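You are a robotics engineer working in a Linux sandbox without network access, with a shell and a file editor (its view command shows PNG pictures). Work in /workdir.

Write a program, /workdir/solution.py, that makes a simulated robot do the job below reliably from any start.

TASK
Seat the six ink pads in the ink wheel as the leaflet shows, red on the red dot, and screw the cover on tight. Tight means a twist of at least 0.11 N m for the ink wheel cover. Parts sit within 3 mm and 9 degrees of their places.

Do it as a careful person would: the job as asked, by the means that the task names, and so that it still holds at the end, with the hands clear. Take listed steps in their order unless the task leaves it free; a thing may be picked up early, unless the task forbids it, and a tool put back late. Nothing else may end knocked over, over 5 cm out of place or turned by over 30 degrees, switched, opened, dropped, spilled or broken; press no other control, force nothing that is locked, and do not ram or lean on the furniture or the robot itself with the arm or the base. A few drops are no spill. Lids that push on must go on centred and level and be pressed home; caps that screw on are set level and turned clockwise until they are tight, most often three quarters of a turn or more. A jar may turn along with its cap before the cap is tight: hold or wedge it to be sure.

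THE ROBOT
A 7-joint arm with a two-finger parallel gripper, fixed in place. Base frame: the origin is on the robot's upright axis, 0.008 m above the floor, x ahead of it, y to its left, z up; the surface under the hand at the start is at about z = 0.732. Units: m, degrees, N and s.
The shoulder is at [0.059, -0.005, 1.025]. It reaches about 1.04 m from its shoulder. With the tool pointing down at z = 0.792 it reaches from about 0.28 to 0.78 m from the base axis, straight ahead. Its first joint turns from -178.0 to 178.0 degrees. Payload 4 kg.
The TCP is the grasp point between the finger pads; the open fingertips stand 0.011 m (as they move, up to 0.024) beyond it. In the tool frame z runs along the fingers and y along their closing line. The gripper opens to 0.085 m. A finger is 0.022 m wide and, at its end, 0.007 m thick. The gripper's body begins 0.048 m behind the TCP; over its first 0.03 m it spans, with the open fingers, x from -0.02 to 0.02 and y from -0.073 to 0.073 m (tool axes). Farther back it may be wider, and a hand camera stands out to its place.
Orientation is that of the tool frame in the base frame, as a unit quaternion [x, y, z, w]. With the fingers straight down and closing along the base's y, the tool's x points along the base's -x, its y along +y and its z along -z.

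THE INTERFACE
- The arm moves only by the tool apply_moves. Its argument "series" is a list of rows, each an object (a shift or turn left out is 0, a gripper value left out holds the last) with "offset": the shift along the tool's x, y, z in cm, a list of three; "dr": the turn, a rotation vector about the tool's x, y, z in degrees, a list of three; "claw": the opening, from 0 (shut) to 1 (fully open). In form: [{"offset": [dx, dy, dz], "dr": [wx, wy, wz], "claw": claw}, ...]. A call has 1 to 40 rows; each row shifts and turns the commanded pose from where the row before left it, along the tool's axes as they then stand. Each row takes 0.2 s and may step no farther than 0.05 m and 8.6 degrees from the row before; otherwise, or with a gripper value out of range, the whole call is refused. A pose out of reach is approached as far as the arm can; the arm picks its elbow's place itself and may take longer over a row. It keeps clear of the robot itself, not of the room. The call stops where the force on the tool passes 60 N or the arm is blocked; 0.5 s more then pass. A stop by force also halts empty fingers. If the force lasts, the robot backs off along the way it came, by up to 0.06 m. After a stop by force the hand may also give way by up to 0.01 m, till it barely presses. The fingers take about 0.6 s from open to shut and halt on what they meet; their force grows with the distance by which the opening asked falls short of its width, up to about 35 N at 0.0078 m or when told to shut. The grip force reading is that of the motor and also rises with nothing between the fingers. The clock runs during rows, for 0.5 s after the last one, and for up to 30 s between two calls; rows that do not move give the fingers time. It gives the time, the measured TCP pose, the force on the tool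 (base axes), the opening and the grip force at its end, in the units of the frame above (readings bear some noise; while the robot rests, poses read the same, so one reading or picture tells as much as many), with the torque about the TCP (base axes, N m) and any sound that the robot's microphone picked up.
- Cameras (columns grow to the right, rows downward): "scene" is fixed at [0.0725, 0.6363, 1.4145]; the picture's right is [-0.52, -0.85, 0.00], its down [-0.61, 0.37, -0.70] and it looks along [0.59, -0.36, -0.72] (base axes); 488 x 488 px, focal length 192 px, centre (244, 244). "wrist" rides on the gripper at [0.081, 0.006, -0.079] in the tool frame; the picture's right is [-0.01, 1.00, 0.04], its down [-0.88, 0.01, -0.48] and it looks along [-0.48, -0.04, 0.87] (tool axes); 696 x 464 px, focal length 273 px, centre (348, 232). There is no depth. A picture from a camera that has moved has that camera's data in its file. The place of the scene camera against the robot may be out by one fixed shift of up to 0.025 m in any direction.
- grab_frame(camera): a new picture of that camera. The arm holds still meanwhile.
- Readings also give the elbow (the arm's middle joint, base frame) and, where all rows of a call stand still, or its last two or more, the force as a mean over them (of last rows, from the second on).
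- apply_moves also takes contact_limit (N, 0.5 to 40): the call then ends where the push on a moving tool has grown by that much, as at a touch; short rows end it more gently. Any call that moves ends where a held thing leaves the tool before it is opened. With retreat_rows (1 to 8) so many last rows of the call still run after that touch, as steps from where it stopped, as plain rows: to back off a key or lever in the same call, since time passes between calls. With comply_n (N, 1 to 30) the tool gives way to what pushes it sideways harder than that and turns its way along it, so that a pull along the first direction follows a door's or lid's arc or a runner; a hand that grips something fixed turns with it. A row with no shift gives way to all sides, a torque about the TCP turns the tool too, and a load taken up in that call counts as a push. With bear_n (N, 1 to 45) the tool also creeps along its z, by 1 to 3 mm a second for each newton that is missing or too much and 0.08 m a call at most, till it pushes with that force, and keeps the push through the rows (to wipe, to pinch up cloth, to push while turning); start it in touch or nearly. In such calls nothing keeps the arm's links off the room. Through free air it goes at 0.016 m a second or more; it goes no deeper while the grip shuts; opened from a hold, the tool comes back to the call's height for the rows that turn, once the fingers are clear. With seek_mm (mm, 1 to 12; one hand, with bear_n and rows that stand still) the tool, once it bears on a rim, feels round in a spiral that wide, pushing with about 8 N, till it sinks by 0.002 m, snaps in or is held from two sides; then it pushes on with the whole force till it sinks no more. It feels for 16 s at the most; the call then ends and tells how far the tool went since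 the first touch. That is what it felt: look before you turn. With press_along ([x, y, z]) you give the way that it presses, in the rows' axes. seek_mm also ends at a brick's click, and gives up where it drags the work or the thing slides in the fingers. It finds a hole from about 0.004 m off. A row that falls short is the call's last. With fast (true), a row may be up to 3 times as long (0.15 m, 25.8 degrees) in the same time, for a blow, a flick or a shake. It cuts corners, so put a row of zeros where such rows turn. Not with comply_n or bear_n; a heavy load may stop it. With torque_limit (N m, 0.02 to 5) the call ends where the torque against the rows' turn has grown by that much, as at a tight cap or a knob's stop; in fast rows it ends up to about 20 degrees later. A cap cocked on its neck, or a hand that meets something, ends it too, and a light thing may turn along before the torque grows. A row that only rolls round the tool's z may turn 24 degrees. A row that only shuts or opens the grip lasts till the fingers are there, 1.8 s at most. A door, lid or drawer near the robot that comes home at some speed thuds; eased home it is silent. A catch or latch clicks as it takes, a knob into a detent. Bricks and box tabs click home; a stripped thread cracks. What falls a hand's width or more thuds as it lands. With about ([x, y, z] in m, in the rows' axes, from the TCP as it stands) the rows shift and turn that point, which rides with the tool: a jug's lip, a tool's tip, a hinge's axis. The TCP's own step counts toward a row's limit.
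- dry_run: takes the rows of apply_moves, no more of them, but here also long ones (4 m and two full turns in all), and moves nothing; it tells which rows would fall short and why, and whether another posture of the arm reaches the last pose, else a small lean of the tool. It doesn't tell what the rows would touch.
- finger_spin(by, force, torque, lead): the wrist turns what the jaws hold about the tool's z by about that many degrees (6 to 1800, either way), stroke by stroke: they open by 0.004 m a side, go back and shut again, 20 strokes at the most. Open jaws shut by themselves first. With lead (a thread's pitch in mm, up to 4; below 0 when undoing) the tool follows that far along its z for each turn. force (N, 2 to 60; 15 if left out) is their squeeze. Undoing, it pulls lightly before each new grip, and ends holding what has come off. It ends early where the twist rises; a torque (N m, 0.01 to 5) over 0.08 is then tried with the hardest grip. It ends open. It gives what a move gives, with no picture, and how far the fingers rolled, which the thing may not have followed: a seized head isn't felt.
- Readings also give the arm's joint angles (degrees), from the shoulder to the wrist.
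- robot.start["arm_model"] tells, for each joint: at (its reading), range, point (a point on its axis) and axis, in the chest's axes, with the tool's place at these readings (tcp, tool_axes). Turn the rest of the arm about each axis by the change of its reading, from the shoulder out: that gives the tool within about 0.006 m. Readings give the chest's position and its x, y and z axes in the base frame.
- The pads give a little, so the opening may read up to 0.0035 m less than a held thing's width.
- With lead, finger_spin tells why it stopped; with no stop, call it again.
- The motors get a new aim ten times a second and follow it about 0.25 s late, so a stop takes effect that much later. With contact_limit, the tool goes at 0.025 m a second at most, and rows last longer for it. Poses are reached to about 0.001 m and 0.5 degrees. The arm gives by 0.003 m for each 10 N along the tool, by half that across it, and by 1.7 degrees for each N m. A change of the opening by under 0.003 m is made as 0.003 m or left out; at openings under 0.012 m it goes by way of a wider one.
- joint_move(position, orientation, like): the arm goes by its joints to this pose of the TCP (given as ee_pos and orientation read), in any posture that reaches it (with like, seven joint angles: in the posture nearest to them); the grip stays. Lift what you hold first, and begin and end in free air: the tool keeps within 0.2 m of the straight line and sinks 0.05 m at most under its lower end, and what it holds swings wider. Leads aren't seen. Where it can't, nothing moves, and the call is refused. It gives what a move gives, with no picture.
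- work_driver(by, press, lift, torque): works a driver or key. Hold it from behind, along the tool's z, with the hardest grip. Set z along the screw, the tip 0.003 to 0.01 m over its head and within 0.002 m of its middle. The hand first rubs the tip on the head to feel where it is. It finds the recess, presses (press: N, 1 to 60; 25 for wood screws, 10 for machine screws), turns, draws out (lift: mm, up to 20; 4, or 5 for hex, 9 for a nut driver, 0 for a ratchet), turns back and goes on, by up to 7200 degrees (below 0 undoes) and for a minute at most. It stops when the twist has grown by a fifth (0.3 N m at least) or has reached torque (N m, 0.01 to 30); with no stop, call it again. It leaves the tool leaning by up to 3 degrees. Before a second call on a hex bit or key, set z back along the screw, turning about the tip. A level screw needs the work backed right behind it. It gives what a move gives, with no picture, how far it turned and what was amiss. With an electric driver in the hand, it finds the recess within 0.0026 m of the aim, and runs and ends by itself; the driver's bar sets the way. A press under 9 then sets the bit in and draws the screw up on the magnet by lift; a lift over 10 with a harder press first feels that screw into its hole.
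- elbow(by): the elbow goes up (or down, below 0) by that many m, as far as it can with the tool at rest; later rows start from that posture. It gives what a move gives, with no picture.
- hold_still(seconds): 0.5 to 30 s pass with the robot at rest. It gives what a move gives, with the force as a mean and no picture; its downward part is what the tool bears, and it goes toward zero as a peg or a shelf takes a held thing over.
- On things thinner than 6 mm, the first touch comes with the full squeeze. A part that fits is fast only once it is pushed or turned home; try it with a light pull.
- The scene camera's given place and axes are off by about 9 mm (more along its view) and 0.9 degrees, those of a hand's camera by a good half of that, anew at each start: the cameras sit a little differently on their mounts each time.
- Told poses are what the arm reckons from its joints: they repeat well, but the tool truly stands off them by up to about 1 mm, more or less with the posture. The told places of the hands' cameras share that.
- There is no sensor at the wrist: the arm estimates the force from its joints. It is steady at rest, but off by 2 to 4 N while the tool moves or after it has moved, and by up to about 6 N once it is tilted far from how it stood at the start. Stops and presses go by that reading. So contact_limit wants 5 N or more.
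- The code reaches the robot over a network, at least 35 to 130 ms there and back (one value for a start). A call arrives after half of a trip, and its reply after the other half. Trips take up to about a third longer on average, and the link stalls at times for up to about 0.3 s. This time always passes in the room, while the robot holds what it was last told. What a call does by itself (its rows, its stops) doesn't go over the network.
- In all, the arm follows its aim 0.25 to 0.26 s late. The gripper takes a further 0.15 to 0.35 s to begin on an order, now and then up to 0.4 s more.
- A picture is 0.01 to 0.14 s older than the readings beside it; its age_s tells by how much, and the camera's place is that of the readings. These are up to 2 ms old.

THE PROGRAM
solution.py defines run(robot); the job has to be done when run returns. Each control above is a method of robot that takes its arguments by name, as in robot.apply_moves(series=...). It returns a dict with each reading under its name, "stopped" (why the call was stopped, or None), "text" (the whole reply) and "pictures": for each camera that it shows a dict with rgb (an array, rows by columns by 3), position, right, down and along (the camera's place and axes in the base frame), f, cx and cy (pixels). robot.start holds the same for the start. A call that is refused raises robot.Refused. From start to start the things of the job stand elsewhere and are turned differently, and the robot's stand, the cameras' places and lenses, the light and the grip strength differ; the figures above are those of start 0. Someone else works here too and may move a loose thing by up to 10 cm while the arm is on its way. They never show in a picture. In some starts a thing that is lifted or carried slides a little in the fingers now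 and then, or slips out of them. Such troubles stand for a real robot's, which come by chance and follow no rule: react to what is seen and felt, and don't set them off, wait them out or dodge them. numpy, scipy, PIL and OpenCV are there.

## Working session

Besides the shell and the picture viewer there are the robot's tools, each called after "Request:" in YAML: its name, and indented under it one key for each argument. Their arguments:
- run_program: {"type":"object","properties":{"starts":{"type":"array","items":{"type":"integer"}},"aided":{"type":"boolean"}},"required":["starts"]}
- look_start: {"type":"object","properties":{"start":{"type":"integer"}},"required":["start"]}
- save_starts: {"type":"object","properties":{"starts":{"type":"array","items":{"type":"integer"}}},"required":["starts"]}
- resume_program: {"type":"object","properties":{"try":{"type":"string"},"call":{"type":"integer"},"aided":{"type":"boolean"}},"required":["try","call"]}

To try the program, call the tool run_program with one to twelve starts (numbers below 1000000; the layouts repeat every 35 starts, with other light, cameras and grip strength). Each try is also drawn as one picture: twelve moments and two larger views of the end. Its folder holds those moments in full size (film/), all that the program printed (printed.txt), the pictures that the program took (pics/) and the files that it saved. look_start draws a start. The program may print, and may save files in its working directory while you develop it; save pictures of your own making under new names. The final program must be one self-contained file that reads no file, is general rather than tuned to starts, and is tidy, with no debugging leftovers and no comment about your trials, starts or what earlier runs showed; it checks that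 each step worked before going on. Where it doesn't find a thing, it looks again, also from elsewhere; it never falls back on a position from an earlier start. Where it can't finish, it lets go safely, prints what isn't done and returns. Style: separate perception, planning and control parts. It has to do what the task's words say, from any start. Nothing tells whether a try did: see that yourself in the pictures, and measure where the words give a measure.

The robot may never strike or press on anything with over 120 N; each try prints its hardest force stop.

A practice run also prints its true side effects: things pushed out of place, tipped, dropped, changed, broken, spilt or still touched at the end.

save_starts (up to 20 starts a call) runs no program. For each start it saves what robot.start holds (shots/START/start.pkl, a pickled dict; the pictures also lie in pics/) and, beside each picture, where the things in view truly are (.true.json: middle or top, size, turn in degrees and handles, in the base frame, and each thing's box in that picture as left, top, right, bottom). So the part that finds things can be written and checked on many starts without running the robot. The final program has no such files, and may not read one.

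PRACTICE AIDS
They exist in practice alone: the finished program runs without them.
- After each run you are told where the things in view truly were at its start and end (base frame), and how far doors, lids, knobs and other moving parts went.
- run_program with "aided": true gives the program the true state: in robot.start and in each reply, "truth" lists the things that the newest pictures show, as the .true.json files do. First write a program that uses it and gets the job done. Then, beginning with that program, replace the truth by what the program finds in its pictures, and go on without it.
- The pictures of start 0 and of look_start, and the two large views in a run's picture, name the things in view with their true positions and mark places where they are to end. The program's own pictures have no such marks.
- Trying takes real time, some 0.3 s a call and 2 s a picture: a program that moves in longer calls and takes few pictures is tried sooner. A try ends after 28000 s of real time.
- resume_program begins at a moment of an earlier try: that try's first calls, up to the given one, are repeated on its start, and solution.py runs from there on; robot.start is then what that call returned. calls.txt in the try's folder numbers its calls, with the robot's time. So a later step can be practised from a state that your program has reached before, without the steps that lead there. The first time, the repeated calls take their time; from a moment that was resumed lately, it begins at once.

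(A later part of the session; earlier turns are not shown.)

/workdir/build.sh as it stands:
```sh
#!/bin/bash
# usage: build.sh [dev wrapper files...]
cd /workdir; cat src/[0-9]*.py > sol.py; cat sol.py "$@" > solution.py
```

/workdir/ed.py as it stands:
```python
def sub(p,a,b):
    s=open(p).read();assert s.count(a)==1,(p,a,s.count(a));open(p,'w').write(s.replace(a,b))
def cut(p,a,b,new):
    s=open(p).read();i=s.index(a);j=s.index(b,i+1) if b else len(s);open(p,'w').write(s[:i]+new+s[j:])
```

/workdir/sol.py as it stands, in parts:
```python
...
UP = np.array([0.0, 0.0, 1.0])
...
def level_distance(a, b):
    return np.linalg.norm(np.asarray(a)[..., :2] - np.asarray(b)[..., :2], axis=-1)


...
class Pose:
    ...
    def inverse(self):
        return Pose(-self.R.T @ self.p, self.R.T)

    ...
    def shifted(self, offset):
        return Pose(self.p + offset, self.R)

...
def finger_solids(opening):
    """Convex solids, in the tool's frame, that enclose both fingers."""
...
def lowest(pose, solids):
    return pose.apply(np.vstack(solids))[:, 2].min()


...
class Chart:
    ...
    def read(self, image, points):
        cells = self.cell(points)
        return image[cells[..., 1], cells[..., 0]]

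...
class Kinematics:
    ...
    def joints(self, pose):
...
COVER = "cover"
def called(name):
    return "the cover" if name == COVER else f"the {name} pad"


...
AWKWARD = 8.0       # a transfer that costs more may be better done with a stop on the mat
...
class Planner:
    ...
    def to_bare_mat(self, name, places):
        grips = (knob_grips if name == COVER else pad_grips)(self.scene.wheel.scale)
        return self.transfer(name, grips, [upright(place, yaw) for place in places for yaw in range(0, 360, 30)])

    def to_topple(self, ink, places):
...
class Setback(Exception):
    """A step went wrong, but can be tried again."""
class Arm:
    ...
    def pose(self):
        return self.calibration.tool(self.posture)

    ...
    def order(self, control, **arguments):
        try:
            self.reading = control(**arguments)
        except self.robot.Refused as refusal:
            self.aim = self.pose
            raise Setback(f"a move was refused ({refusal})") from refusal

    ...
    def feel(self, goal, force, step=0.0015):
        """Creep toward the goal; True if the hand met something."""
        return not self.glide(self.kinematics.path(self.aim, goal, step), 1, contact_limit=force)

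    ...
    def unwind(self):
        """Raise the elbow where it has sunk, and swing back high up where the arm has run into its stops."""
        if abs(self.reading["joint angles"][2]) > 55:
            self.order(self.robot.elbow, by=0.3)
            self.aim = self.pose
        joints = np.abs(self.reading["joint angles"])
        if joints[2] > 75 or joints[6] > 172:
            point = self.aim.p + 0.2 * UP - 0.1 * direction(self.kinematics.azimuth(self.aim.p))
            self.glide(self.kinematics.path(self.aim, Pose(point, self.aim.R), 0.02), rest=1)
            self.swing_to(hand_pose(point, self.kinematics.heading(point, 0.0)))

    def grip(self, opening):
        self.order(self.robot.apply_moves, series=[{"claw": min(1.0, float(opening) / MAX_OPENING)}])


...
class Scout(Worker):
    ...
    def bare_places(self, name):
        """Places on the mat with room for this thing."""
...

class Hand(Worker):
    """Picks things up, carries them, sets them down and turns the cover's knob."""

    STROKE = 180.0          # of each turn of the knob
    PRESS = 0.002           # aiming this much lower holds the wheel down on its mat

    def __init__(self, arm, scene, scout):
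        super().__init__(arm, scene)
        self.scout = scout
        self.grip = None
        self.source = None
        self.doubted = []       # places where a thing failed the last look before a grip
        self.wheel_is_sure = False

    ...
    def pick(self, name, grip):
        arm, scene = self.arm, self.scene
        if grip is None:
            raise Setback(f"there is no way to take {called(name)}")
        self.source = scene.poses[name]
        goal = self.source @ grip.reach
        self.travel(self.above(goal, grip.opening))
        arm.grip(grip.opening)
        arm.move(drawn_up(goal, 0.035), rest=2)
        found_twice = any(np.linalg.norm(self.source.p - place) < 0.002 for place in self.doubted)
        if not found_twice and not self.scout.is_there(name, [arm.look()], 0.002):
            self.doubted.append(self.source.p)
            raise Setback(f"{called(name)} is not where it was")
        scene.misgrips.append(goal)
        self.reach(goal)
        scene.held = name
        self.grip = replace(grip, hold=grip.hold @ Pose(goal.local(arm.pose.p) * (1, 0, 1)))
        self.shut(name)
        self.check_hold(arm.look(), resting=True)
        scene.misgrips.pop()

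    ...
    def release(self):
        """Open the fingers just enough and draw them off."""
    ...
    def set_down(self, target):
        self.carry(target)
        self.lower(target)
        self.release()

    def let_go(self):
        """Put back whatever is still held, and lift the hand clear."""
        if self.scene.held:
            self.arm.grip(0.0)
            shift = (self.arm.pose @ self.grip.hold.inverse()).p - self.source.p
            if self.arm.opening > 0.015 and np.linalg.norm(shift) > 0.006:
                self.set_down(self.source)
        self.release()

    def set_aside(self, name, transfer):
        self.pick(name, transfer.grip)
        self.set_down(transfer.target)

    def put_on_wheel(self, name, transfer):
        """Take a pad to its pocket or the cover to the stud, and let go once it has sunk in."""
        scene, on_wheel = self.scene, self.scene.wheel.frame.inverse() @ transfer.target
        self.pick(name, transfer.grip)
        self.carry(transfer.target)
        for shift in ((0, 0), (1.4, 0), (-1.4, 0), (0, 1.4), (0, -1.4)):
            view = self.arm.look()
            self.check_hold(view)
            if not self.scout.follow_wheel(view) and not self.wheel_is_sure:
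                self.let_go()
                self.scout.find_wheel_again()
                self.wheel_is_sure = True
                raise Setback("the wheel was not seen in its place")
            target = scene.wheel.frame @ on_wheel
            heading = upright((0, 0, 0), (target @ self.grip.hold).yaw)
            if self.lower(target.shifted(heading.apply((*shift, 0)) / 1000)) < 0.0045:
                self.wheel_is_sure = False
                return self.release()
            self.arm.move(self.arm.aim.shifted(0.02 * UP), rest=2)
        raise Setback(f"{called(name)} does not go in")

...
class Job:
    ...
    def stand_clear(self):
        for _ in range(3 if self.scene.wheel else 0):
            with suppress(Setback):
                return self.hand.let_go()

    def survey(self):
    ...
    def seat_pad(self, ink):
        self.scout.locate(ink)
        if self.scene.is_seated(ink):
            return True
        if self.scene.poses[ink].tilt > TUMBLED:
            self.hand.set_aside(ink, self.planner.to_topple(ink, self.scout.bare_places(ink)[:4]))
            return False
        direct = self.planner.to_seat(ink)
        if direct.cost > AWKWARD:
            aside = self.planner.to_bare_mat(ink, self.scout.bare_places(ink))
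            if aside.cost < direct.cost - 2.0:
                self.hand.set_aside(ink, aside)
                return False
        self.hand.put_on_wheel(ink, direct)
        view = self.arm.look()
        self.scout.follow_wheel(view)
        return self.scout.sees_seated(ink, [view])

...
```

```bash
cd /workdir && grep -l "class Hand" src/* && python - <<'EOF'
from ed import *
import glob
H=[f for f in glob.glob('src/*.py') if 'class Hand(' in open(f).read()][0]
J='src/9_job.py';A='src/8_arm.py';P='src/7_planning.py'
sub(A,'''and swing back high up where the arm has run into its stops."""''','''and swing back high up where the arm is twisted or at its stops."""''')
sub(A,'''        joints = np.abs(self.reading["joint angles"])
        if joints[2] > 75 or joints[6] > 172:''','''        joints = self.reading["joint angles"]
        if abs(joints[2]) > 75 or joints[5] < 0 or abs(joints[6]) > 172:''')
sub(H,'''        self.source = None
''','''        self.taken_at = None    # the tool's pose at the last grip
        self.balked = None      # the thing that has just failed to go in
''')
sub(H,'''        self.source = scene.poses[name]
        goal = self.source @ grip.reach
''','''        source = scene.poses[name]
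        goal = source @ grip.reach
''')
sub(H,'np.linalg.norm(self.source.p - place)','np.linalg.norm(source.p - place)')
sub(H,'self.doubted.append(self.source.p)','self.doubted.append(source.p)')
sub(H,'''        scene.held = name
''','''        scene.held, self.taken_at, self.balked = name, goal, None
''')
cut(H,'    def let_go(self):','    def set_aside','''    def put_back(self):
        """Return whatever is still held to where it was taken, and lift the hand clear."""
        if self.scene.held:
            self.arm.grip(0.0)
            if self.arm.opening > 0.015 and np.linalg.norm(self.arm.pose.p - self.taken_at.p) > 0.006:
                self.set_down(self.taken_at @ self.grip.hold.inverse())
        self.release()

    def put_down(self):
        """Lower whatever is still held onto what lies under it, and lift the hand clear."""
        if self.scene.held:
            height = lowest(self.arm.aim, finger_solids(self.arm.opening)) - self.scene.wheel.table_z
            self.arm.feel(self.arm.aim.shifted(-height * UP), force=7, step=0.003)
        self.release()

''')
sub(H,'''                self.let_go()
''','''                self.put_back()
''')
sub(H,'''        raise Setback(f"{called(name)} does not go in")''','''        self.balked = name
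        raise Setback(f"{called(name)} does not go in")''')
sub(J,'''        for _ in range(3 if self.scene.wheel else 0):
            with suppress(Setback):
                return self.hand.let_go()
''','''        for let_go in (self.hand.put_back, self.hand.put_back, self.hand.put_down) if self.scene.wheel else ():
            with suppress(Setback):
                return let_go()
''')
sub(J,'''        if direct.cost > AWKWARD:
            aside = self.planner.to_bare_mat(ink, self.scout.bare_places(ink))
            if aside.cost < direct.cost - 2.0:
''','''        trouble = direct.cost + AWKWARD * (ink == self.hand.balked)
        if trouble >= AWKWARD:
            aside = self.planner.to_bare_mat(ink, self.scout.bare_places(ink))
            if aside.cost < trouble - 2.0:
''')
sub(P,'''        grips = (knob_grips if name == COVER else pad_grips)(self.scene.wheel.scale)
''','''        grips = (knob_grips if name == COVER else pad_grips)(self.scene.wheel.scale)
        places = sorted(places, key=lambda place: level_distance(place, self.kinematics.shoulder))
''')
EOF
cat > dev/faults3.py <<'EOF'

def _faults3():
    done=set()
    def once(k):
        if k in done: return False
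        done.add(k);print('FAULT',k);return True
    pw=Hand.put_on_wheel
    def put_on_wheel(s,name,transfer):
        i=6 if name==COVER else s.scene.order.index(name)
        if i in (0,1,3,5,6) and once('aim beside '+name):
            transfer=replace(transfer,target=transfer.target.shifted(transfer.target.R@(0.003,0.004,0)*(1.6 if i==6 else 1)))
            s.sabotage=2 if i==3 else 0
        return pw(s,name,transfer)
    Hand.put_on_wheel=put_on_wheel
    pb=Hand.put_back
    def put_back(s):
        if getattr(s,'sabotage',0) and s.scene.held:
            s.sabotage-=1;raise Setback('sabotage')
        return pb(s)
    Hand.put_back=put_back
_faults3()
EOF
./build.sh dev/rec.py dev/faults3.py dev/trace.py; python -c "import solution"; grep -n "let_go\|self.source" sol.py; awk 'length>120' sol.py; diff sol.py versions/v027.py | wc -l
```

```text
src/8_arm.py
2013:        for let_go in (self.hand.put_back, self.hand.put_back, self.hand.put_down) if self.scene.wheel else ():
2015:                return let_go()
78
```

Request:
run_program:
  starts: [113,100,106,94]
  aided: true

```text
start 113: the program ran to its end; ended at 979 s after 511 calls; force stops 0; side effects: none; picture: runs/036_start113/film.png
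truly, at the start (base frame, m): ink wheel base middle [0.678, 0.221, 0.771], turned -93.0 degrees; petal ink pad middle [0.802, 0.092, 0.752], turned 164.0 degrees; petal ink pad middle [0.721, -0.115, 0.759], turned 118.0 degrees; petal ink pad middle [0.499, 0.036, 0.754], turned -143.0 degrees; petal ink pad middle [0.654, 0.025, 0.759], turned 126.0 degrees; petal ink pad middle [0.751, -0.037, 0.759], turned -148.0 degrees; petal ink pad middle [0.589, -0.034, 0.759], turned 139.0 degrees; ink wheel cover middle [0.747, 0.397, 0.772], turned -94.0 degrees; project board middle [0.665, 0.206, 0.745], turned -97.0 degrees
truly, at the end (base frame, m): ink wheel base middle [0.678, 0.221, 0.771], turned -94.0 degrees; petal ink pad middle [0.727, 0.218, 0.771], turned -92.0 degrees; petal ink pad middle [0.7, 0.176, 0.771], turned -152.0 degrees; petal ink pad middle [0.651, 0.18, 0.771], turned 146.0 degrees; petal ink pad middle [0.628, 0.224, 0.771], turned 87.0 degrees; petal ink pad middle [0.656, 0.265, 0.771], turned 26.0 degrees; petal ink pad middle [0.705, 0.262, 0.771], turned -33.0 degrees; ink wheel cover middle [0.678, 0.221, 0.785], turned -174.0 degrees; project board middle [0.665, 0.206, 0.745], turned -97.0 degrees; ink wheel leaflet middle [0.951, 0.147, 0.872], turned -95.0 degrees; letter e block middle [0.652, -0.135, 0.764], turned -91.0 degrees; letter k block middle [0.594, -0.131, 0.764], turned -100.0 degrees; letter o block middle [0.536, -0.128, 0.764], turned -89.0 degrees; thumb nut middle [0.711, -0.177, 0.754], turned 87.0 degrees; letter y block middle [0.649, -0.188, 0.764], turned -87.0 degrees; heart block middle [0.591, -0.184, 0.764], turned -96.0 degrees
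FAULT aim beside red
FAULT aim beside orange
Trying again to seat the orange pad: the orange pad does not go in.
FAULT aim beside purple
FAULT aim beside blue
Trying again to seat the blue pad: the blue pad does not go in.
FAULT aim beside cover
Trying again to set the cover on: the cover does not go in.
Done: clockwise from the red dot sit red, orange, yellow, purple, green, blue, and the cover is tight.

start 100: the program ran to its end; ended at 1450 s after 809 calls; force stops 0; side effects: none; picture: runs/036_start100/film.png
truly, at the start (base frame, m): ink wheel base middle [0.587, 0.183, 0.773], turned -91.0 degrees; petal ink pad middle [0.583, 0.034, 0.762], turned 155.0 degrees; petal ink pad middle [0.479, 0.169, 0.762], turned -179.0 degrees; petal ink pad middle [0.478, -0.116, 0.762], turned 146.0 degrees; petal ink pad middle [0.724, 0.098, 0.76], turned -103.0 degrees; petal ink pad middle [0.652, 0.007, 0.762], turned -135.0 degrees; petal ink pad middle [0.729, -0.02, 0.758], turned -13.0 degrees; ink wheel cover middle [0.578, 0.368, 0.774], turned 86.0 degrees; project board middle [0.59, 0.182, 0.749], turned -90.0 degrees; letter o block middle [0.494, -0.141, 0.768], turned -86.0 degrees; letter k block middle [0.553, -0.141, 0.768], turned -97.0 degrees
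truly, at the end (base frame, m): ink wheel base middle [0.587, 0.183, 0.773], turned -91.0 degrees; petal ink pad middle [0.634, 0.182, 0.773], turned -91.0 degrees; petal ink pad middle [0.61, 0.142, 0.773], turned -151.0 degrees; petal ink pad middle [0.563, 0.142, 0.773], turned 149.0 degrees; petal ink pad middle [0.54, 0.184, 0.773], turned 89.0 degrees; petal ink pad middle [0.564, 0.224, 0.773], turned 28.0 degrees; petal ink pad middle [0.611, 0.224, 0.773], turned -30.0 degrees; ink wheel cover middle [0.587, 0.183, 0.787], turned -44.0 degrees; project board middle [0.591, 0.182, 0.749], turned -90.0 degrees; ink wheel leaflet middle [0.884, 0.128, 0.875], turned -94.0 degrees; letter k block middle [0.553, -0.141, 0.768], turned -97.0 degrees; letter o block middle [0.494, -0.141, 0.768], turned -86.0 degrees; letter e block middle [0.613, -0.142, 0.768], turned -88.0 degrees; heart block middle [0.553, -0.195, 0.768], turned -93.0 degrees; letter t block middle [0.494, -0.195, 0.768], turned -81.0 degrees; letter y block middle [0.612, -0.196, 0.768], turned -84.0 degrees
FAULT aim beside red
Trying again to seat the red pad: stopped in row 16: the held thing left the tool; the commanded pose is now the measured one.
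Trying again to seat the red pad: the red pad has slipped out.
FAULT aim beside orange
Trying again to seat the orange pad: the orange pad does not go in.
Trying again to seat the orange pad: the orange pad is not where it was.
Trying again to seat the yellow pad: stopped in row 9: the held thing left the tool; the commanded pose is now the measured one.
FAULT aim beside purple
Trying again to seat the purple pad: the purple pad does not go in.
FAULT aim beside green
Trying again to seat the green pad: the green pad does not go in.
FAULT aim beside cover
Trying again to set the cover on: the cover does not go in.
Done: clockwise from the red dot sit red, orange, yellow, purple, blue, green, and the cover is tight.

start 106: the program ran to its end; ended at 1200 s after 644 calls; force stops 0; side effects: none; picture: runs/036_start106/film.png
truly, at the start (base frame, m): ink wheel base middle [0.645, 0.222, 0.769], turned -109.0 degrees; petal ink pad middle [0.637, 0.046, 0.757], turned 49.0 degrees; petal ink pad middle [0.624, -0.02, 0.757], turned -75.0 degrees; petal ink pad middle [0.503, 0.077, 0.754], turned -128.0 degrees; petal ink pad middle [0.476, 0.248, 0.751], turned -40.0 degrees; petal ink pad middle [0.805, -0.081, 0.751], turned 100.0 degrees; petal ink pad middle [0.674, -0.04, 0.757], turned -67.0 degrees; ink wheel cover middle [0.679, 0.412, 0.771], turned 87.0 degrees
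truly, at the end (base frame, m): ink wheel base middle [0.645, 0.222, 0.769], turned -109.0 degrees; petal ink pad middle [0.693, 0.206, 0.769], turned -110.0 degrees; petal ink pad middle [0.655, 0.173, 0.769], turned -170.0 degrees; petal ink pad middle [0.607, 0.189, 0.769], turned 131.0 degrees; petal ink pad middle [0.599, 0.238, 0.769], turned 71.0 degrees; petal ink pad middle [0.636, 0.272, 0.769], turned 11.0 degrees; petal ink pad middle [0.684, 0.255, 0.769], turned -50.0 degrees; ink wheel cover middle [0.645, 0.222, 0.784], turned 99.0 degrees; project board middle [0.648, 0.214, 0.744], turned -93.0 degrees; ink wheel leaflet middle [0.9, 0.189, 0.872], turned -92.0 degrees; letter k block middle [0.599, -0.115, 0.763], turned -100.0 degrees; letter e block middle [0.656, -0.118, 0.763], turned -91.0 degrees; letter o block middle [0.542, -0.113, 0.763], turned -89.0 degrees; thumb nut middle [0.714, -0.159, 0.753], turned 87.0 degrees; heart block middle [0.597, -0.168, 0.763], turned -96.0 degrees; letter y block middle [0.654, -0.17, 0.763], turned -87.0 degrees
FAULT aim beside red
Trying again to seat the red pad: the red pad does not go in.
Trying again to seat the red pad: stopped in row 12: the held thing left the tool; the commanded pose is now the measured one.
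FAULT aim beside orange
Trying again to seat the orange pad: stopped in row 5: the held thing left the tool; the commanded pose is now the measured one.
FAULT aim beside blue
Trying again to seat the blue pad: the blue pad does not go in.
FAULT aim beside purple
Trying again to seat the purple pad: stopped in row 4: the held thing left the tool; the commanded pose is now the measured one.
FAULT aim beside cover
Trying again to set the cover on: the cover does not go in.
Done: clockwise from the red dot sit red, orange, yellow, blue, green, purple, and the cover is tight.

start 94: the program ran to its end; ended at 1027 s after 561 calls; force stops 0; side effects: none; picture: runs/036_start94/film.png
truly, at the start (base frame, m): ink wheel base middle [0.706, 0.095, 0.759], turned -4.0 degrees; petal ink pad middle [0.771, -0.044, 0.747], turned 132.0 degrees; petal ink pad middle [0.726, -0.104, 0.747], turned -111.0 degrees; petal ink pad middle [0.507, 0.073, 0.74], turned 7.0 degrees; petal ink pad middle [0.669, -0.028, 0.747], turned 131.0 degrees; petal ink pad middle [0.792, 0.016, 0.747], turned 115.0 degrees; petal ink pad middle [0.505, -0.108, 0.74], turned -123.0 degrees; ink wheel cover middle [0.692, 0.36, 0.76], turned -31.0 degrees; project board middle [0.69, 0.135, 0.733], turned -83.0 degrees; letter o block middle [0.64, -0.205, 0.752], turned -79.0 degrees; letter k block middle [0.697, -0.198, 0.752], turned -90.0 degrees; letter t block middle [0.646, -0.257, 0.752], turned -74.0 degrees; letter e block middle [0.753, -0.191, 0.752], turned -81.0 degrees; heart block middle [0.703, -0.25, 0.752], turned -86.0 degrees; letter y block middle [0.76, -0.243, 0.752], turned -77.0 degrees
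truly, at the end (base frame, m): ink wheel base middle [0.707, 0.095, 0.759], turned -4.0 degrees; petal ink pad middle [0.709, 0.145, 0.759], turned -3.0 degrees; petal ink pad middle [0.752, 0.117, 0.759], turned -63.0 degrees; petal ink pad middle [0.748, 0.067, 0.759], turned -124.0 degrees; petal ink pad middle [0.703, 0.046, 0.759], turned 177.0 degrees; petal ink pad middle [0.661, 0.073, 0.759], turned 116.0 degrees; petal ink pad middle [0.666, 0.122, 0.759], turned 57.0 degrees; ink wheel cover middle [0.707, 0.095, 0.773], turned 6.0 degrees; project board middle [0.691, 0.135, 0.733], turned -83.0 degrees; ink wheel leaflet middle [0.989, 0.093, 0.864], turned -88.0 degrees; letter k block middle [0.697, -0.198, 0.752], turned -90.0 degrees; letter e block middle [0.753, -0.191, 0.752], turned -81.0 degrees; letter o block middle [0.64, -0.205, 0.752], turned -79.0 degrees; thumb nut middle [0.818, -0.222, 0.742], turned 97.0 degrees; heart block middle [0.703, -0.25, 0.752], turned -86.0 degrees; letter y block middle [0.76, -0.243, 0.752], turned -77.0 degrees
FAULT aim beside red
FAULT aim beside orange
Trying again to seat the orange pad: the orange pad does not go in.
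FAULT aim beside green
Trying again to seat the green pad: the green pad does not go in.
FAULT aim beside blue
Trying again to seat the blue pad: the blue pad does not go in.
FAULT aim beside cover
Trying again to set the cover on: the cover does not go in.
Done: clockwise from the red dot sit red, orange, yellow, green, purple, blue, and the cover is tight.
```

```bash
cd /workdir && cp sol.py versions/v036.py && grep -h "put_down" runs/036_*/moves.txt | cut -c1-260; echo; grep -c "joint_.*unwind" runs/036_*/moves.txt runs/027_*/moves.txt; grep -h "out of reach" runs/036_*/moves.txt | cut -c1-300 | head; grep -h "thud\|sound" runs/036_*/moves.txt | cut -c1-300 | head -5; grep -v "held\|rim\| there" runs/036_start100/log.txt | sed -n 6,90p | cut -c1-150
```

```text
457 apply_ {'series': 19, 'contact_limit': 7} t 793.9 [0.5318, 0.1769, 0.8036] F [-2.4, 1.2, -1.0] Tz -0.06 w 0.0276 q [18, 52, 6, 75, -15, 70, -22] stopped in row 10: the force on the tool changed by as much as was asked; the commanded po STOPPED order<follow
458 apply_ {'series': 1} t 795.1 [0.5319, 0.177, 0.8036] F [-2.4, 1.5, -1.3] Tz -0.06 w 0.0377 q [18, 52, 6, 75, -15, 70, -22]   order<grip<release<put_down<stand_clear<attempt<fill_wheel<attempt<persist<set_cover_on<attempt<persist<close_wheel<attempt<persist
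459 apply_ {'series': 7} t 797.1 [0.5314, 0.177, 0.849] F [-0.9, -0.1, -0.6] Tz -0.23 w 0.0377 q [18, 48, 7, 73, -14, 75, -23]   order<follow<glide<go<move<rise<release<put_down<stand_clear<attempt<fill_wheel<attempt<persist<set_cover_on<attempt<persist<close_
403 apply_ {'series': 19, 'contact_limit': 7} t 726.9 [0.5888, 0.2385, 0.7966] F [-0.3, 1.2, 0.9] Tz 0.43 w 0.0291 q [8, 56, -34, 74, 33, 60, 99] stopped in row 10: the force on the tool changed by as much as was asked; the commanded po STOPPED order<follow<gl
404 apply_ {'series': 1} t 727.9 [0.5887, 0.2385, 0.7965] F [-0.5, 1.2, 0.3] Tz 0.43 w 0.0395 q [8, 56, -34, 74, 33, 59, 99]   order<grip<release<put_down<stand_clear<attempt<fill_wheel<attempt<persist<set_cover_on<attempt<persist<close_wheel<attempt<persist
405 apply_ {'series': 7} t 729.9 [0.5879, 0.2381, 0.8414] F [0.2, 0.7, -1.0] Tz 0.26 w 0.0395 q [7, 52, -36, 72, 31, 64, 100]   order<follow<glide<go<move<rise<release<put_down<stand_clear<attempt<fill_wheel<attempt<persist<set_cover_on<attempt<persist<close_w
245 apply_ {'series': 19, 'contact_limit': 7} t 431.2 [0.7081, 0.0359, 0.7863] F [1.5, 2.0, 0.4] Tz 0.07 w 0.0292 q [-3, 61, -14, 55, 11, 65, 93] stopped in row 10: the force on the tool changed by as much as was asked; the commanded po STOPPED order<follow<gl
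246 apply_ {'series': 1} t 432.4 [0.7081, 0.0359, 0.7863] F [1.6, 2.1, -0.1] Tz 0.08 w 0.0392 q [-3, 61, -14, 55, 11, 65, 93]   order<grip<release<put_down<stand_clear<attempt<fill_wheel<attempt<persist<set_cover_on<attempt<persist<close_wheel<attempt<persist
247 apply_ {'series': 7} t 434.3 [0.7083, 0.0362, 0.8315] F [2.5, 1.0, -2.2] Tz 0.11 w 0.0392 q [-3, 58, -14, 53, 11, 70, 93]   order<follow<glide<go<move<rise<release<put_down<stand_clear<attempt<fill_wheel<attempt<persist<set_cover_on<attempt<persist<close_w

runs/036_start100/moves.txt:0
runs/036_start106/moves.txt:1
runs/036_start113/moves.txt:0
runs/036_start94/moves.txt:0
runs/027_start100/moves.txt:0
runs/027_start101/moves.txt:0
runs/027_start102/moves.txt:0
runs/027_start103/moves.txt:0
runs/027_start92/moves.txt:0
runs/027_start93/moves.txt:0
runs/027_start94/moves.txt:0
runs/027_start95/moves.txt:0
runs/027_start96/moves.txt:0
runs/027_start97/moves.txt:0
runs/027_start98/moves.txt:0
runs/027_start99/moves.txt:0
14 elbow {'by': 0.3} t 20.8 [0.5678, 0.1348, 0.976] F [-0.2, 0.8, -0.1] Tz -0.01 w 0.0 q [25, 33, 17, 76, -10, 73, -123] out of reach, approached as far as the arm can: row 1  order<unwind<look_from<sight_wheel<measure_wheel<g<survey<attempt<persist
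34 elbow {'by': 0.3} t 51.9 [0.4985, 0.2494, 0.9629] F [-0.7, 1.2, -0.7] Tz -0.2 w 0.0 q [27, 30, -3, 81, 2, 69, 133] out of reach, approached as far as the arm can: row 1  order<unwind<look_from<look_over<take_stock<g<survey<attempt<persist
69 elbow {'by': 0.3} t 118.0 [0.6168, 0.1591, 0.852] F [-1.1, 0.5, -1.4] Tz 0.03 w 0.0 q [25, 47, 18, 74, -15, 62, -138] out of reach, approached as far as the arm can: row 1  order<unwind<look_from<look_over<bare_places<seat_pad<attempt<fill_wheel<attempt<persist<set_cover_on<attempt<persist<close_
102 elbow {'by': 0.3} t 179.4 [0.537, -0.0279, 0.847] F [-3.4, 1.4, -3.1] Tz -0.4 w 0.0653 q [-39, 57, -15, 83, -35, 74, 138] out of reach, approached as far as the arm can: row 1  order<unwind<look_from<look_closely<locate<g<seat_pad<attempt<fill_wheel<attempt<persist<set_cover_on<attempt<persist<c
110 elbow {'by': 0.3} t 195.4 [0.5201, -0.0353, 0.8426] F [-0.8, -0.1, -1.0] Tz 0.02 w 0.0653 q [13, 36, 26, 101, -20, 48, -98] out of reach, approached as far as the arm can: row 1  order<unwind<look_from<look_closely<locate<g<seat_pad<attempt<fill_wheel<attempt<persist<set_cover_on<attempt<persist
145 elbow {'by': 0.3} t 253.2 [0.585, -0.0721, 0.8452] F [-2.9, 1.4, -2.6] Tz -0.42 w 0.0653 q [-37, 63, -7, 69, -44, 85, 138] out of reach, approached as far as the arm can: row 1  order<unwind<look_from<look_closely<locate<g<seat_pad<attempt<fill_wheel<attempt<persist<set_cover_on<attempt<persist<
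153 elbow {'by': 0.3} t 273.4 [0.5684, -0.0774, 0.8427] F [-1.6, 0.7, -0.3] Tz 0.15 w 0.0 q [6, 41, 24, 90, -19, 53, -101] out of reach, approached as far as the arm can: row 1  order<unwind<look_from<look_over<bare_places<seat_pad<attempt<fill_wheel<attempt<persist<set_cover_on<attempt<persist<clos
185 elbow {'by': 0.3} t 328.7 [0.4722, -0.0498, 0.8562] F [-2.0, 1.3, -1.0] Tz -0.31 w 0.0647 q [-53, 40, -22, 115, -46, 45, 48] out of reach, approached as far as the arm can: row 1  order<unwind<look_from<look_closely<locate<g<seat_pad<attempt<fill_wheel<attempt<persist<set_cover_on<attempt<persis
317 elbow {'by': 0.3} t 552.7 [0.4566, 0.0914, 0.841] F [-1.3, 0.8, -1.6] Tz -0.09 w 0.0 q [12, 29, -2, 111, 2, 40, 146] out of reach, approached as far as the arm can: row 1  order<unwind<look_from<look_over<bare_places<seat_pad<attempt<fill_wheel<attempt<persist<set_cover_on<attempt<persist<close_
345 elbow {'by': 0.3} t 598.5 [0.4491, 0.1444, 0.8465] F [-1.4, -0.2, -0.5] Tz 0.06 w 0.0653 q [39, 31, 27, 110, -20, 44, -106] out of reach, approached as far as the arm can: row 1  order<unwind<look_from<look_closely<locate<g<seat_pad<attempt<fill_wheel<attempt<persist<set_cover_on<attempt<persist
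49 v20 locate red [580.9  28.7   0. ] tilt 0 ERR [ 0.1 -0.6 -0.9] yaw -0 true tilt 0
49 v20  plan red 0.0 head -165 pitch 0 cost 0.0 roll -103->-3
49 v20 >> FAULT aim beside red
67 v25 locate red [634.5 180.9  33. ] tilt 164 ERR [ 0.1 -0.1 -0.6] yaw -178 true tilt 163
85 v33  plan red 2.9 head 165 pitch 150 cost 1.5 roll 165->94
85 v33  plan red 0.1 head -165 pitch 180 cost 0.0 roll -41->60
98 v35 >> Trying again to seat the red pad: the red pad has slipped out.
116 v41 locate red [542.6  28.3  19.7] tilt 179 ERR [-0.3 -0.5 -0.1] yaw -180 true tilt 180
129 v47  plan red 1.2 head 165 pitch 155 cost 1.2 roll 87->94
129 v47  plan red 0.0 head -15 pitch 180 cost 0.0 roll 87->-90
141 v49  lower gap 1.4 [ 1.2  0.  -0.7  0.3  0.  -0.1] [-1.9, 1.0, -2.2]
151 v52 locate red [587.5 -60.8  14.2] tilt 92 ERR [ 0.5 -1.2 -0.5] yaw 100 true tilt 90
169 v60  plan red 0.0 head 75 pitch 90 cost 0.0 roll 2->-28
169 v60  plan red 0.0 head 75 pitch 90 cost 0.0 roll 2->-1
181 v62  lower gap 0.0 [-0.2  0.5 -0.5  0.1  0.  -0.4] [-1.7, -0.2, -0.4]
191 v65 locate red [506.5  18.4   0. ] tilt 0 ERR [ 0.5 -0.7 -0.9] yaw 1 true tilt 0
191 v65  plan red 0.0 head 165 pitch 0 cost 0.0 roll 62->-33
204 v68  lower gap 0.8 [ 0.2  0.3 -0.8 -0.1  0.2 -0.2] [-0.3, 1.8, 0.6]
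214 v72 locate orange [479.7 163.4   0. ] tilt 0 ERR [ 0.5 -0.4 -0.9] yaw 1 true tilt 0
214 v72  plan orange 3.0 head -35 pitch 15 cost 2.2 roll 35->70
214 v72 >> FAULT aim beside orange
227 v75  lower gap 5.9 [-1.7 -0.1 -5.6  0.2 -0.2 -0. ] [-1.3, 0.3, 1.0]
232 v76  lower gap 5.7 [-1.   0.6 -5.6 -0.2  0.  -0.2] [-0.4, 0.7, 1.2]
237 v77  lower gap 5.9 [-1.4  0.1 -5.7  0.   0.  -0.1] [-1.0, -0.2, 0.8]
242 v78  lower gap 5.7 [-1.   0.2 -5.6  0.1 -0.1 -0.2] [-0.3, 1.0, -0.5]
247 v79  lower gap 6.0 [-1.  -0.1 -5.9 -0.3  0.3  0.4] [-1.3, 0.7, 1.3]
248 v79 >> Trying again to seat the orange pad: the orange pad does not go in.
254 v79  lower gap 0.3 [-0.1  0.  -0.3  0.2 -0.1 -0. ] [-1.0, 2.3, 0.5]
265 v82 locate orange [479.3 162.6   0. ] tilt 0 ERR [ 0.2 -0.2 -0.9] yaw -0 true tilt 0
265 v82  plan orange 2.7 head -35 pitch 10 cost 2.0 roll 35->71
278 v88  plan orange 2.7 head -35 pitch 10 cost 2.0 roll 35->-104
282 v89  NOT THERE orange 0.01 [-0.1  0.4 -0.  -0.  -0.   0.1]
282 v89 >> Trying again to seat the orange pad: the orange pad is not where it was.
308 v100 SEARCH orange
315 v103 locate orange [490.2  77.3   0. ] tilt 0 ERR [ 0.3 -0.5 -0.9] yaw -1 true tilt 0
315 v103  plan orange 0.0 head -15 pitch 0 cost 0.0 roll 74->91
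329 v109  plan orange 0.0 head 15 pitch 0 cost 0.0 roll 104->-125
341 v111  lower gap 2.1 [ 0.  -0.6 -2.1  0.1 -0.2  0.2] [-0.9, 0.5, -0.2]
351 v114 locate orange [444.1 147.6  -6.5] tilt 0 ERR [ 0.2  0.3 -0.4] yaw -1 true tilt 0
351 v114  plan orange 0.0 head 165 pitch 0 cost 0.0 roll 20->-89
364 v117  lower gap 0.5 [ 0.   0.3 -0.5  0.3  0.1  0.1] [-0.9, 1.8, -1.3]
374 v121 locate yellow [ 475.8 -120.3    0. ] tilt 0 ERR [ 0.7  0.1 -0.9] yaw 1 true tilt 0
374 v121  plan yellow 4.5 head -90 pitch 0 cost 4.0 roll -17->-46
399 v129 locate yellow [531.   43.8   0. ] tilt 0 ERR [-0.1 -0.4 -0.9] yaw -0 true tilt 0
399 v129  plan yellow 0.0 head -15 pitch 0 cost 0.0 roll -0->29
412 v132  lower gap 0.3 [ 0.   0.  -0.3 -0.   0.  -0.1] [-0.9, 0.4, 1.0]
422 v136 locate purple [726.   95.4  -3.1] tilt 18 ERR [-0.1 -0.6 -1. ] yaw -2 true tilt 19
422 v136  plan purple 1.5 head -15 pitch 20 cost 1.0 roll 145->-36
422 v136 >> FAULT aim beside purple
435 v139  lower gap 6.4 [-2.   0.1 -6.1 -0.2 -0.  -0.1] [-1.6, 1.2, -1.1]
440 v140  lower gap 5.8 [-2.3  0.2 -5.3  0.1  0.1  0. ] [-1.3, 2.5, -0.3]
445 v141  lower gap 6.7 [-1.8 -0.1 -6.4 -0.   0.   0.1] [-1.8, 1.0, -0.4]
450 v142  lower gap 6.6 [-2.2  0.2 -6.3 -0.1 -0.2 -0.1] [-1.1, 0.8, -1.3]
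455 v143  lower gap 6.6 [-1.7 -0.1 -6.4 -0.2 -0.1 -0.1] [-1.6, 0.9, -0.9]
456 v143 >> Trying again to seat the purple pad: the purple pad does not go in.
466 v146 locate purple [534.4 183.1  11.2] tilt 0 ERR [-0.4  0.1 -0.7] yaw 1 true tilt 0
473 v149 locate blue [655.5   3.3   0. ] tilt 0 ERR [-0.2 -0.  -0.9] yaw 0 true tilt 0
473 v149  plan blue 0.0 head -15 pitch 0 cost 0.0 roll 120->-100
486 v152  lower gap 0.4 [ 0.1 -0.2 -0.4  0.1  0.1  0.2] [-0.2, 1.0, 0.2]
496 v156 locate green [727.9 -15.   -3.8] tilt 12 ERR [ 0.  -0.8 -1.1] yaw 4 true tilt 17
496 v156  plan green 1.5 head 165 pitch 30 cost 1.5 roll 65->22
496 v156 >> FAULT aim beside green
509 v159  lower gap 7.1 [ 3.8  0.6 -6.  -0.1 -0.2 -0. ] [-0.1, 1.1, -0.6]
514 v160  lower gap 7.5 [ 4.2  0.6 -6.2 -0.2  0.2 -0.2] [-1.5, 0.7, -1.2]
519 v161  lower gap 6.9 [ 3.7  0.9 -5.8  0.2 -0.  -0.1] [-0.9, 1.0, -0.3]
524 v162  lower gap 7.4 [ 4.5  0.4 -5.9 -0.   0.3  0. ] [-0.5, 0.3, -0.8]
529 v163  lower gap 5.1 [ 1.7  1.7 -4.9 -0.1 -0.4  0.3] [-1.2, -0.6, 0.4]
530 v163 >> Trying again to seat the green pad: the green pad does not go in.
536 v163  lower gap -0.7 [-0.3  0.3  0.6 -0.1 -0.3  0. ] [-1.4, 1.1, 0.1]
547 v166 locate green [728.9 -15.6  -3.9] tilt 9 ERR [ 0.6 -0.8 -0.8] yaw 4 true tilt 17
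547 v166  plan green 1.3 head 165 pitch 20 cost 1.0 roll 66->21
564 v174  plan green 1.2 head 165 pitch 20 cost 1.0 roll 66->32
576 v176  lower gap -5.0 [-2.4 -0.   4.4 -0.  -0.   0. ] [-0.4, 0.5, 4.4]
585 v179 locate green [447.2  85.8  -6.5] tilt 0 ERR [ 0.4 -0.6 -0.4] yaw 1 true tilt 0
585 v179  plan green 0.1 head 15 pitch 0 cost 0.0 roll -119->-129
598 v182  lower gap 3.1 [ 0.6  0.1 -3.1  0.1  0.4 -0.1] [-0.6, 0.6, -0.3]
604 v184 again [586.8 182.3 762.8] -0.6
618 v190 locate red [639.5 181.5  11.2] tilt 0 ERR [ 0.3 -0.4 -0.7] yaw -1 true tilt 0
621 v191 again [587.1 182.4 762.8] -0.4
635 v197 locate cover [578.8 367.5   0. ] tilt 0 ERR [-0.2 -0.5 -0.3] yaw 86 true tilt 0
635 v197  plan cover 0.0 head 75 pitch 0 cost 0.0 roll -115->-124
635 v197 >> FAULT aim beside cover
648 v200  lower gap 5.9 [ 0.1 -0.3 -5.9 -0.  -0.2  0.2] [-0.5, 1.5, 0.4]
653 v201  lower gap 5.6 [ 0.2  0.1 -5.6 -0.2  0.3 -0.4] [0.5, 1.4, -1.2]
658 v202  lower gap 4.6 [-0.8 -0.4 -4.6  0.3 -0.3  0.1] [0.8, 2.8, -0.8]
```

```bash
cd /workdir && python - <<'EOF'
from ed import *
sub('src/7_planning.py','''        places = sorted(places, key=lambda place: level_distance(place, self.kinematics.shoulder))
''','')
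EOF
./build.sh && python -c "import solution" && cp sol.py versions/v037.py && diff solution.py versions/v027.py; md5sum solution.py
```

```text
1529c1529
<         """Raise the elbow where it has sunk, and swing back high up where the arm is twisted or at its stops."""
---
>         """Raise the elbow where it has sunk, and swing back high up where the arm has run into its stops."""
1533,1534c1533,1534
<         joints = self.reading["joint angles"]
<         if abs(joints[2]) > 75 or joints[5] < 0 or abs(joints[6]) > 172:
---
>         joints = np.abs(self.reading["joint angles"])
>         if joints[2] > 75 or joints[6] > 172:
1800,1801c1800
<         self.taken_at = None    # the tool's pose at the last grip
<         self.balked = None      # the thing that has just failed to go in
---
>         self.source = None
1819,1820c1818,1819
<         source = scene.poses[name]
<         goal = source @ grip.reach
---
>         self.source = scene.poses[name]
>         goal = self.source @ grip.reach
1824c1823
<         found_twice = any(np.linalg.norm(source.p - place) < 0.002 for place in self.doubted)
---
>         found_twice = any(np.linalg.norm(self.source.p - place) < 0.002 for place in self.doubted)
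1826c1825
<             self.doubted.append(source.p)
---
>             self.doubted.append(self.source.p)
1830c1829
<         scene.held, self.taken_at, self.balked = name, goal, None
---
>         scene.held = name
1881,1882c1880,1881
<     def put_back(self):
<         """Return whatever is still held to where it was taken, and lift the hand clear."""
---
>     def let_go(self):
>         """Put back whatever is still held, and lift the hand clear."""
1885,1893c1884,1886
<             if self.arm.opening > 0.015 and np.linalg.norm(self.arm.pose.p - self.taken_at.p) > 0.006:
<                 self.set_down(self.taken_at @ self.grip.hold.inverse())
<         self.release()
< 
<     def put_down(self):
<         """Lower whatever is still held onto what lies under it, and lift the hand clear."""
<         if self.scene.held:
<             height = lowest(self.arm.aim, finger_solids(self.arm.opening)) - self.scene.wheel.table_z
<             self.arm.feel(self.arm.aim.shifted(-height * UP), force=7, step=0.003)
---
>             shift = (self.arm.pose @ self.grip.hold.inverse()).p - self.source.p
>             if self.arm.opening > 0.015 and np.linalg.norm(shift) > 0.006:
>                 self.set_down(self.source)
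1909c1902
<                 self.put_back()
---
>                 self.let_go()
1919d1911
<         self.balked = name
2012c2004
<         for let_go in (self.hand.put_back, self.hand.put_back, self.hand.put_down) if self.scene.wheel else ():
---
>         for _ in range(3 if self.scene.wheel else 0):
2014c2006
<                 return let_go()
---
>                 return self.hand.let_go()
2032,2033c2024
<         trouble = direct.cost + AWKWARD * (ink == self.hand.balked)
<         if trouble >= AWKWARD:
---
>         if direct.cost > AWKWARD:
2035c2026
<             if aside.cost < trouble - 2.0:
---
>             if aside.cost < direct.cost - 2.0:
d9d3882032f9a255f010018c08b15229  solution.py
```

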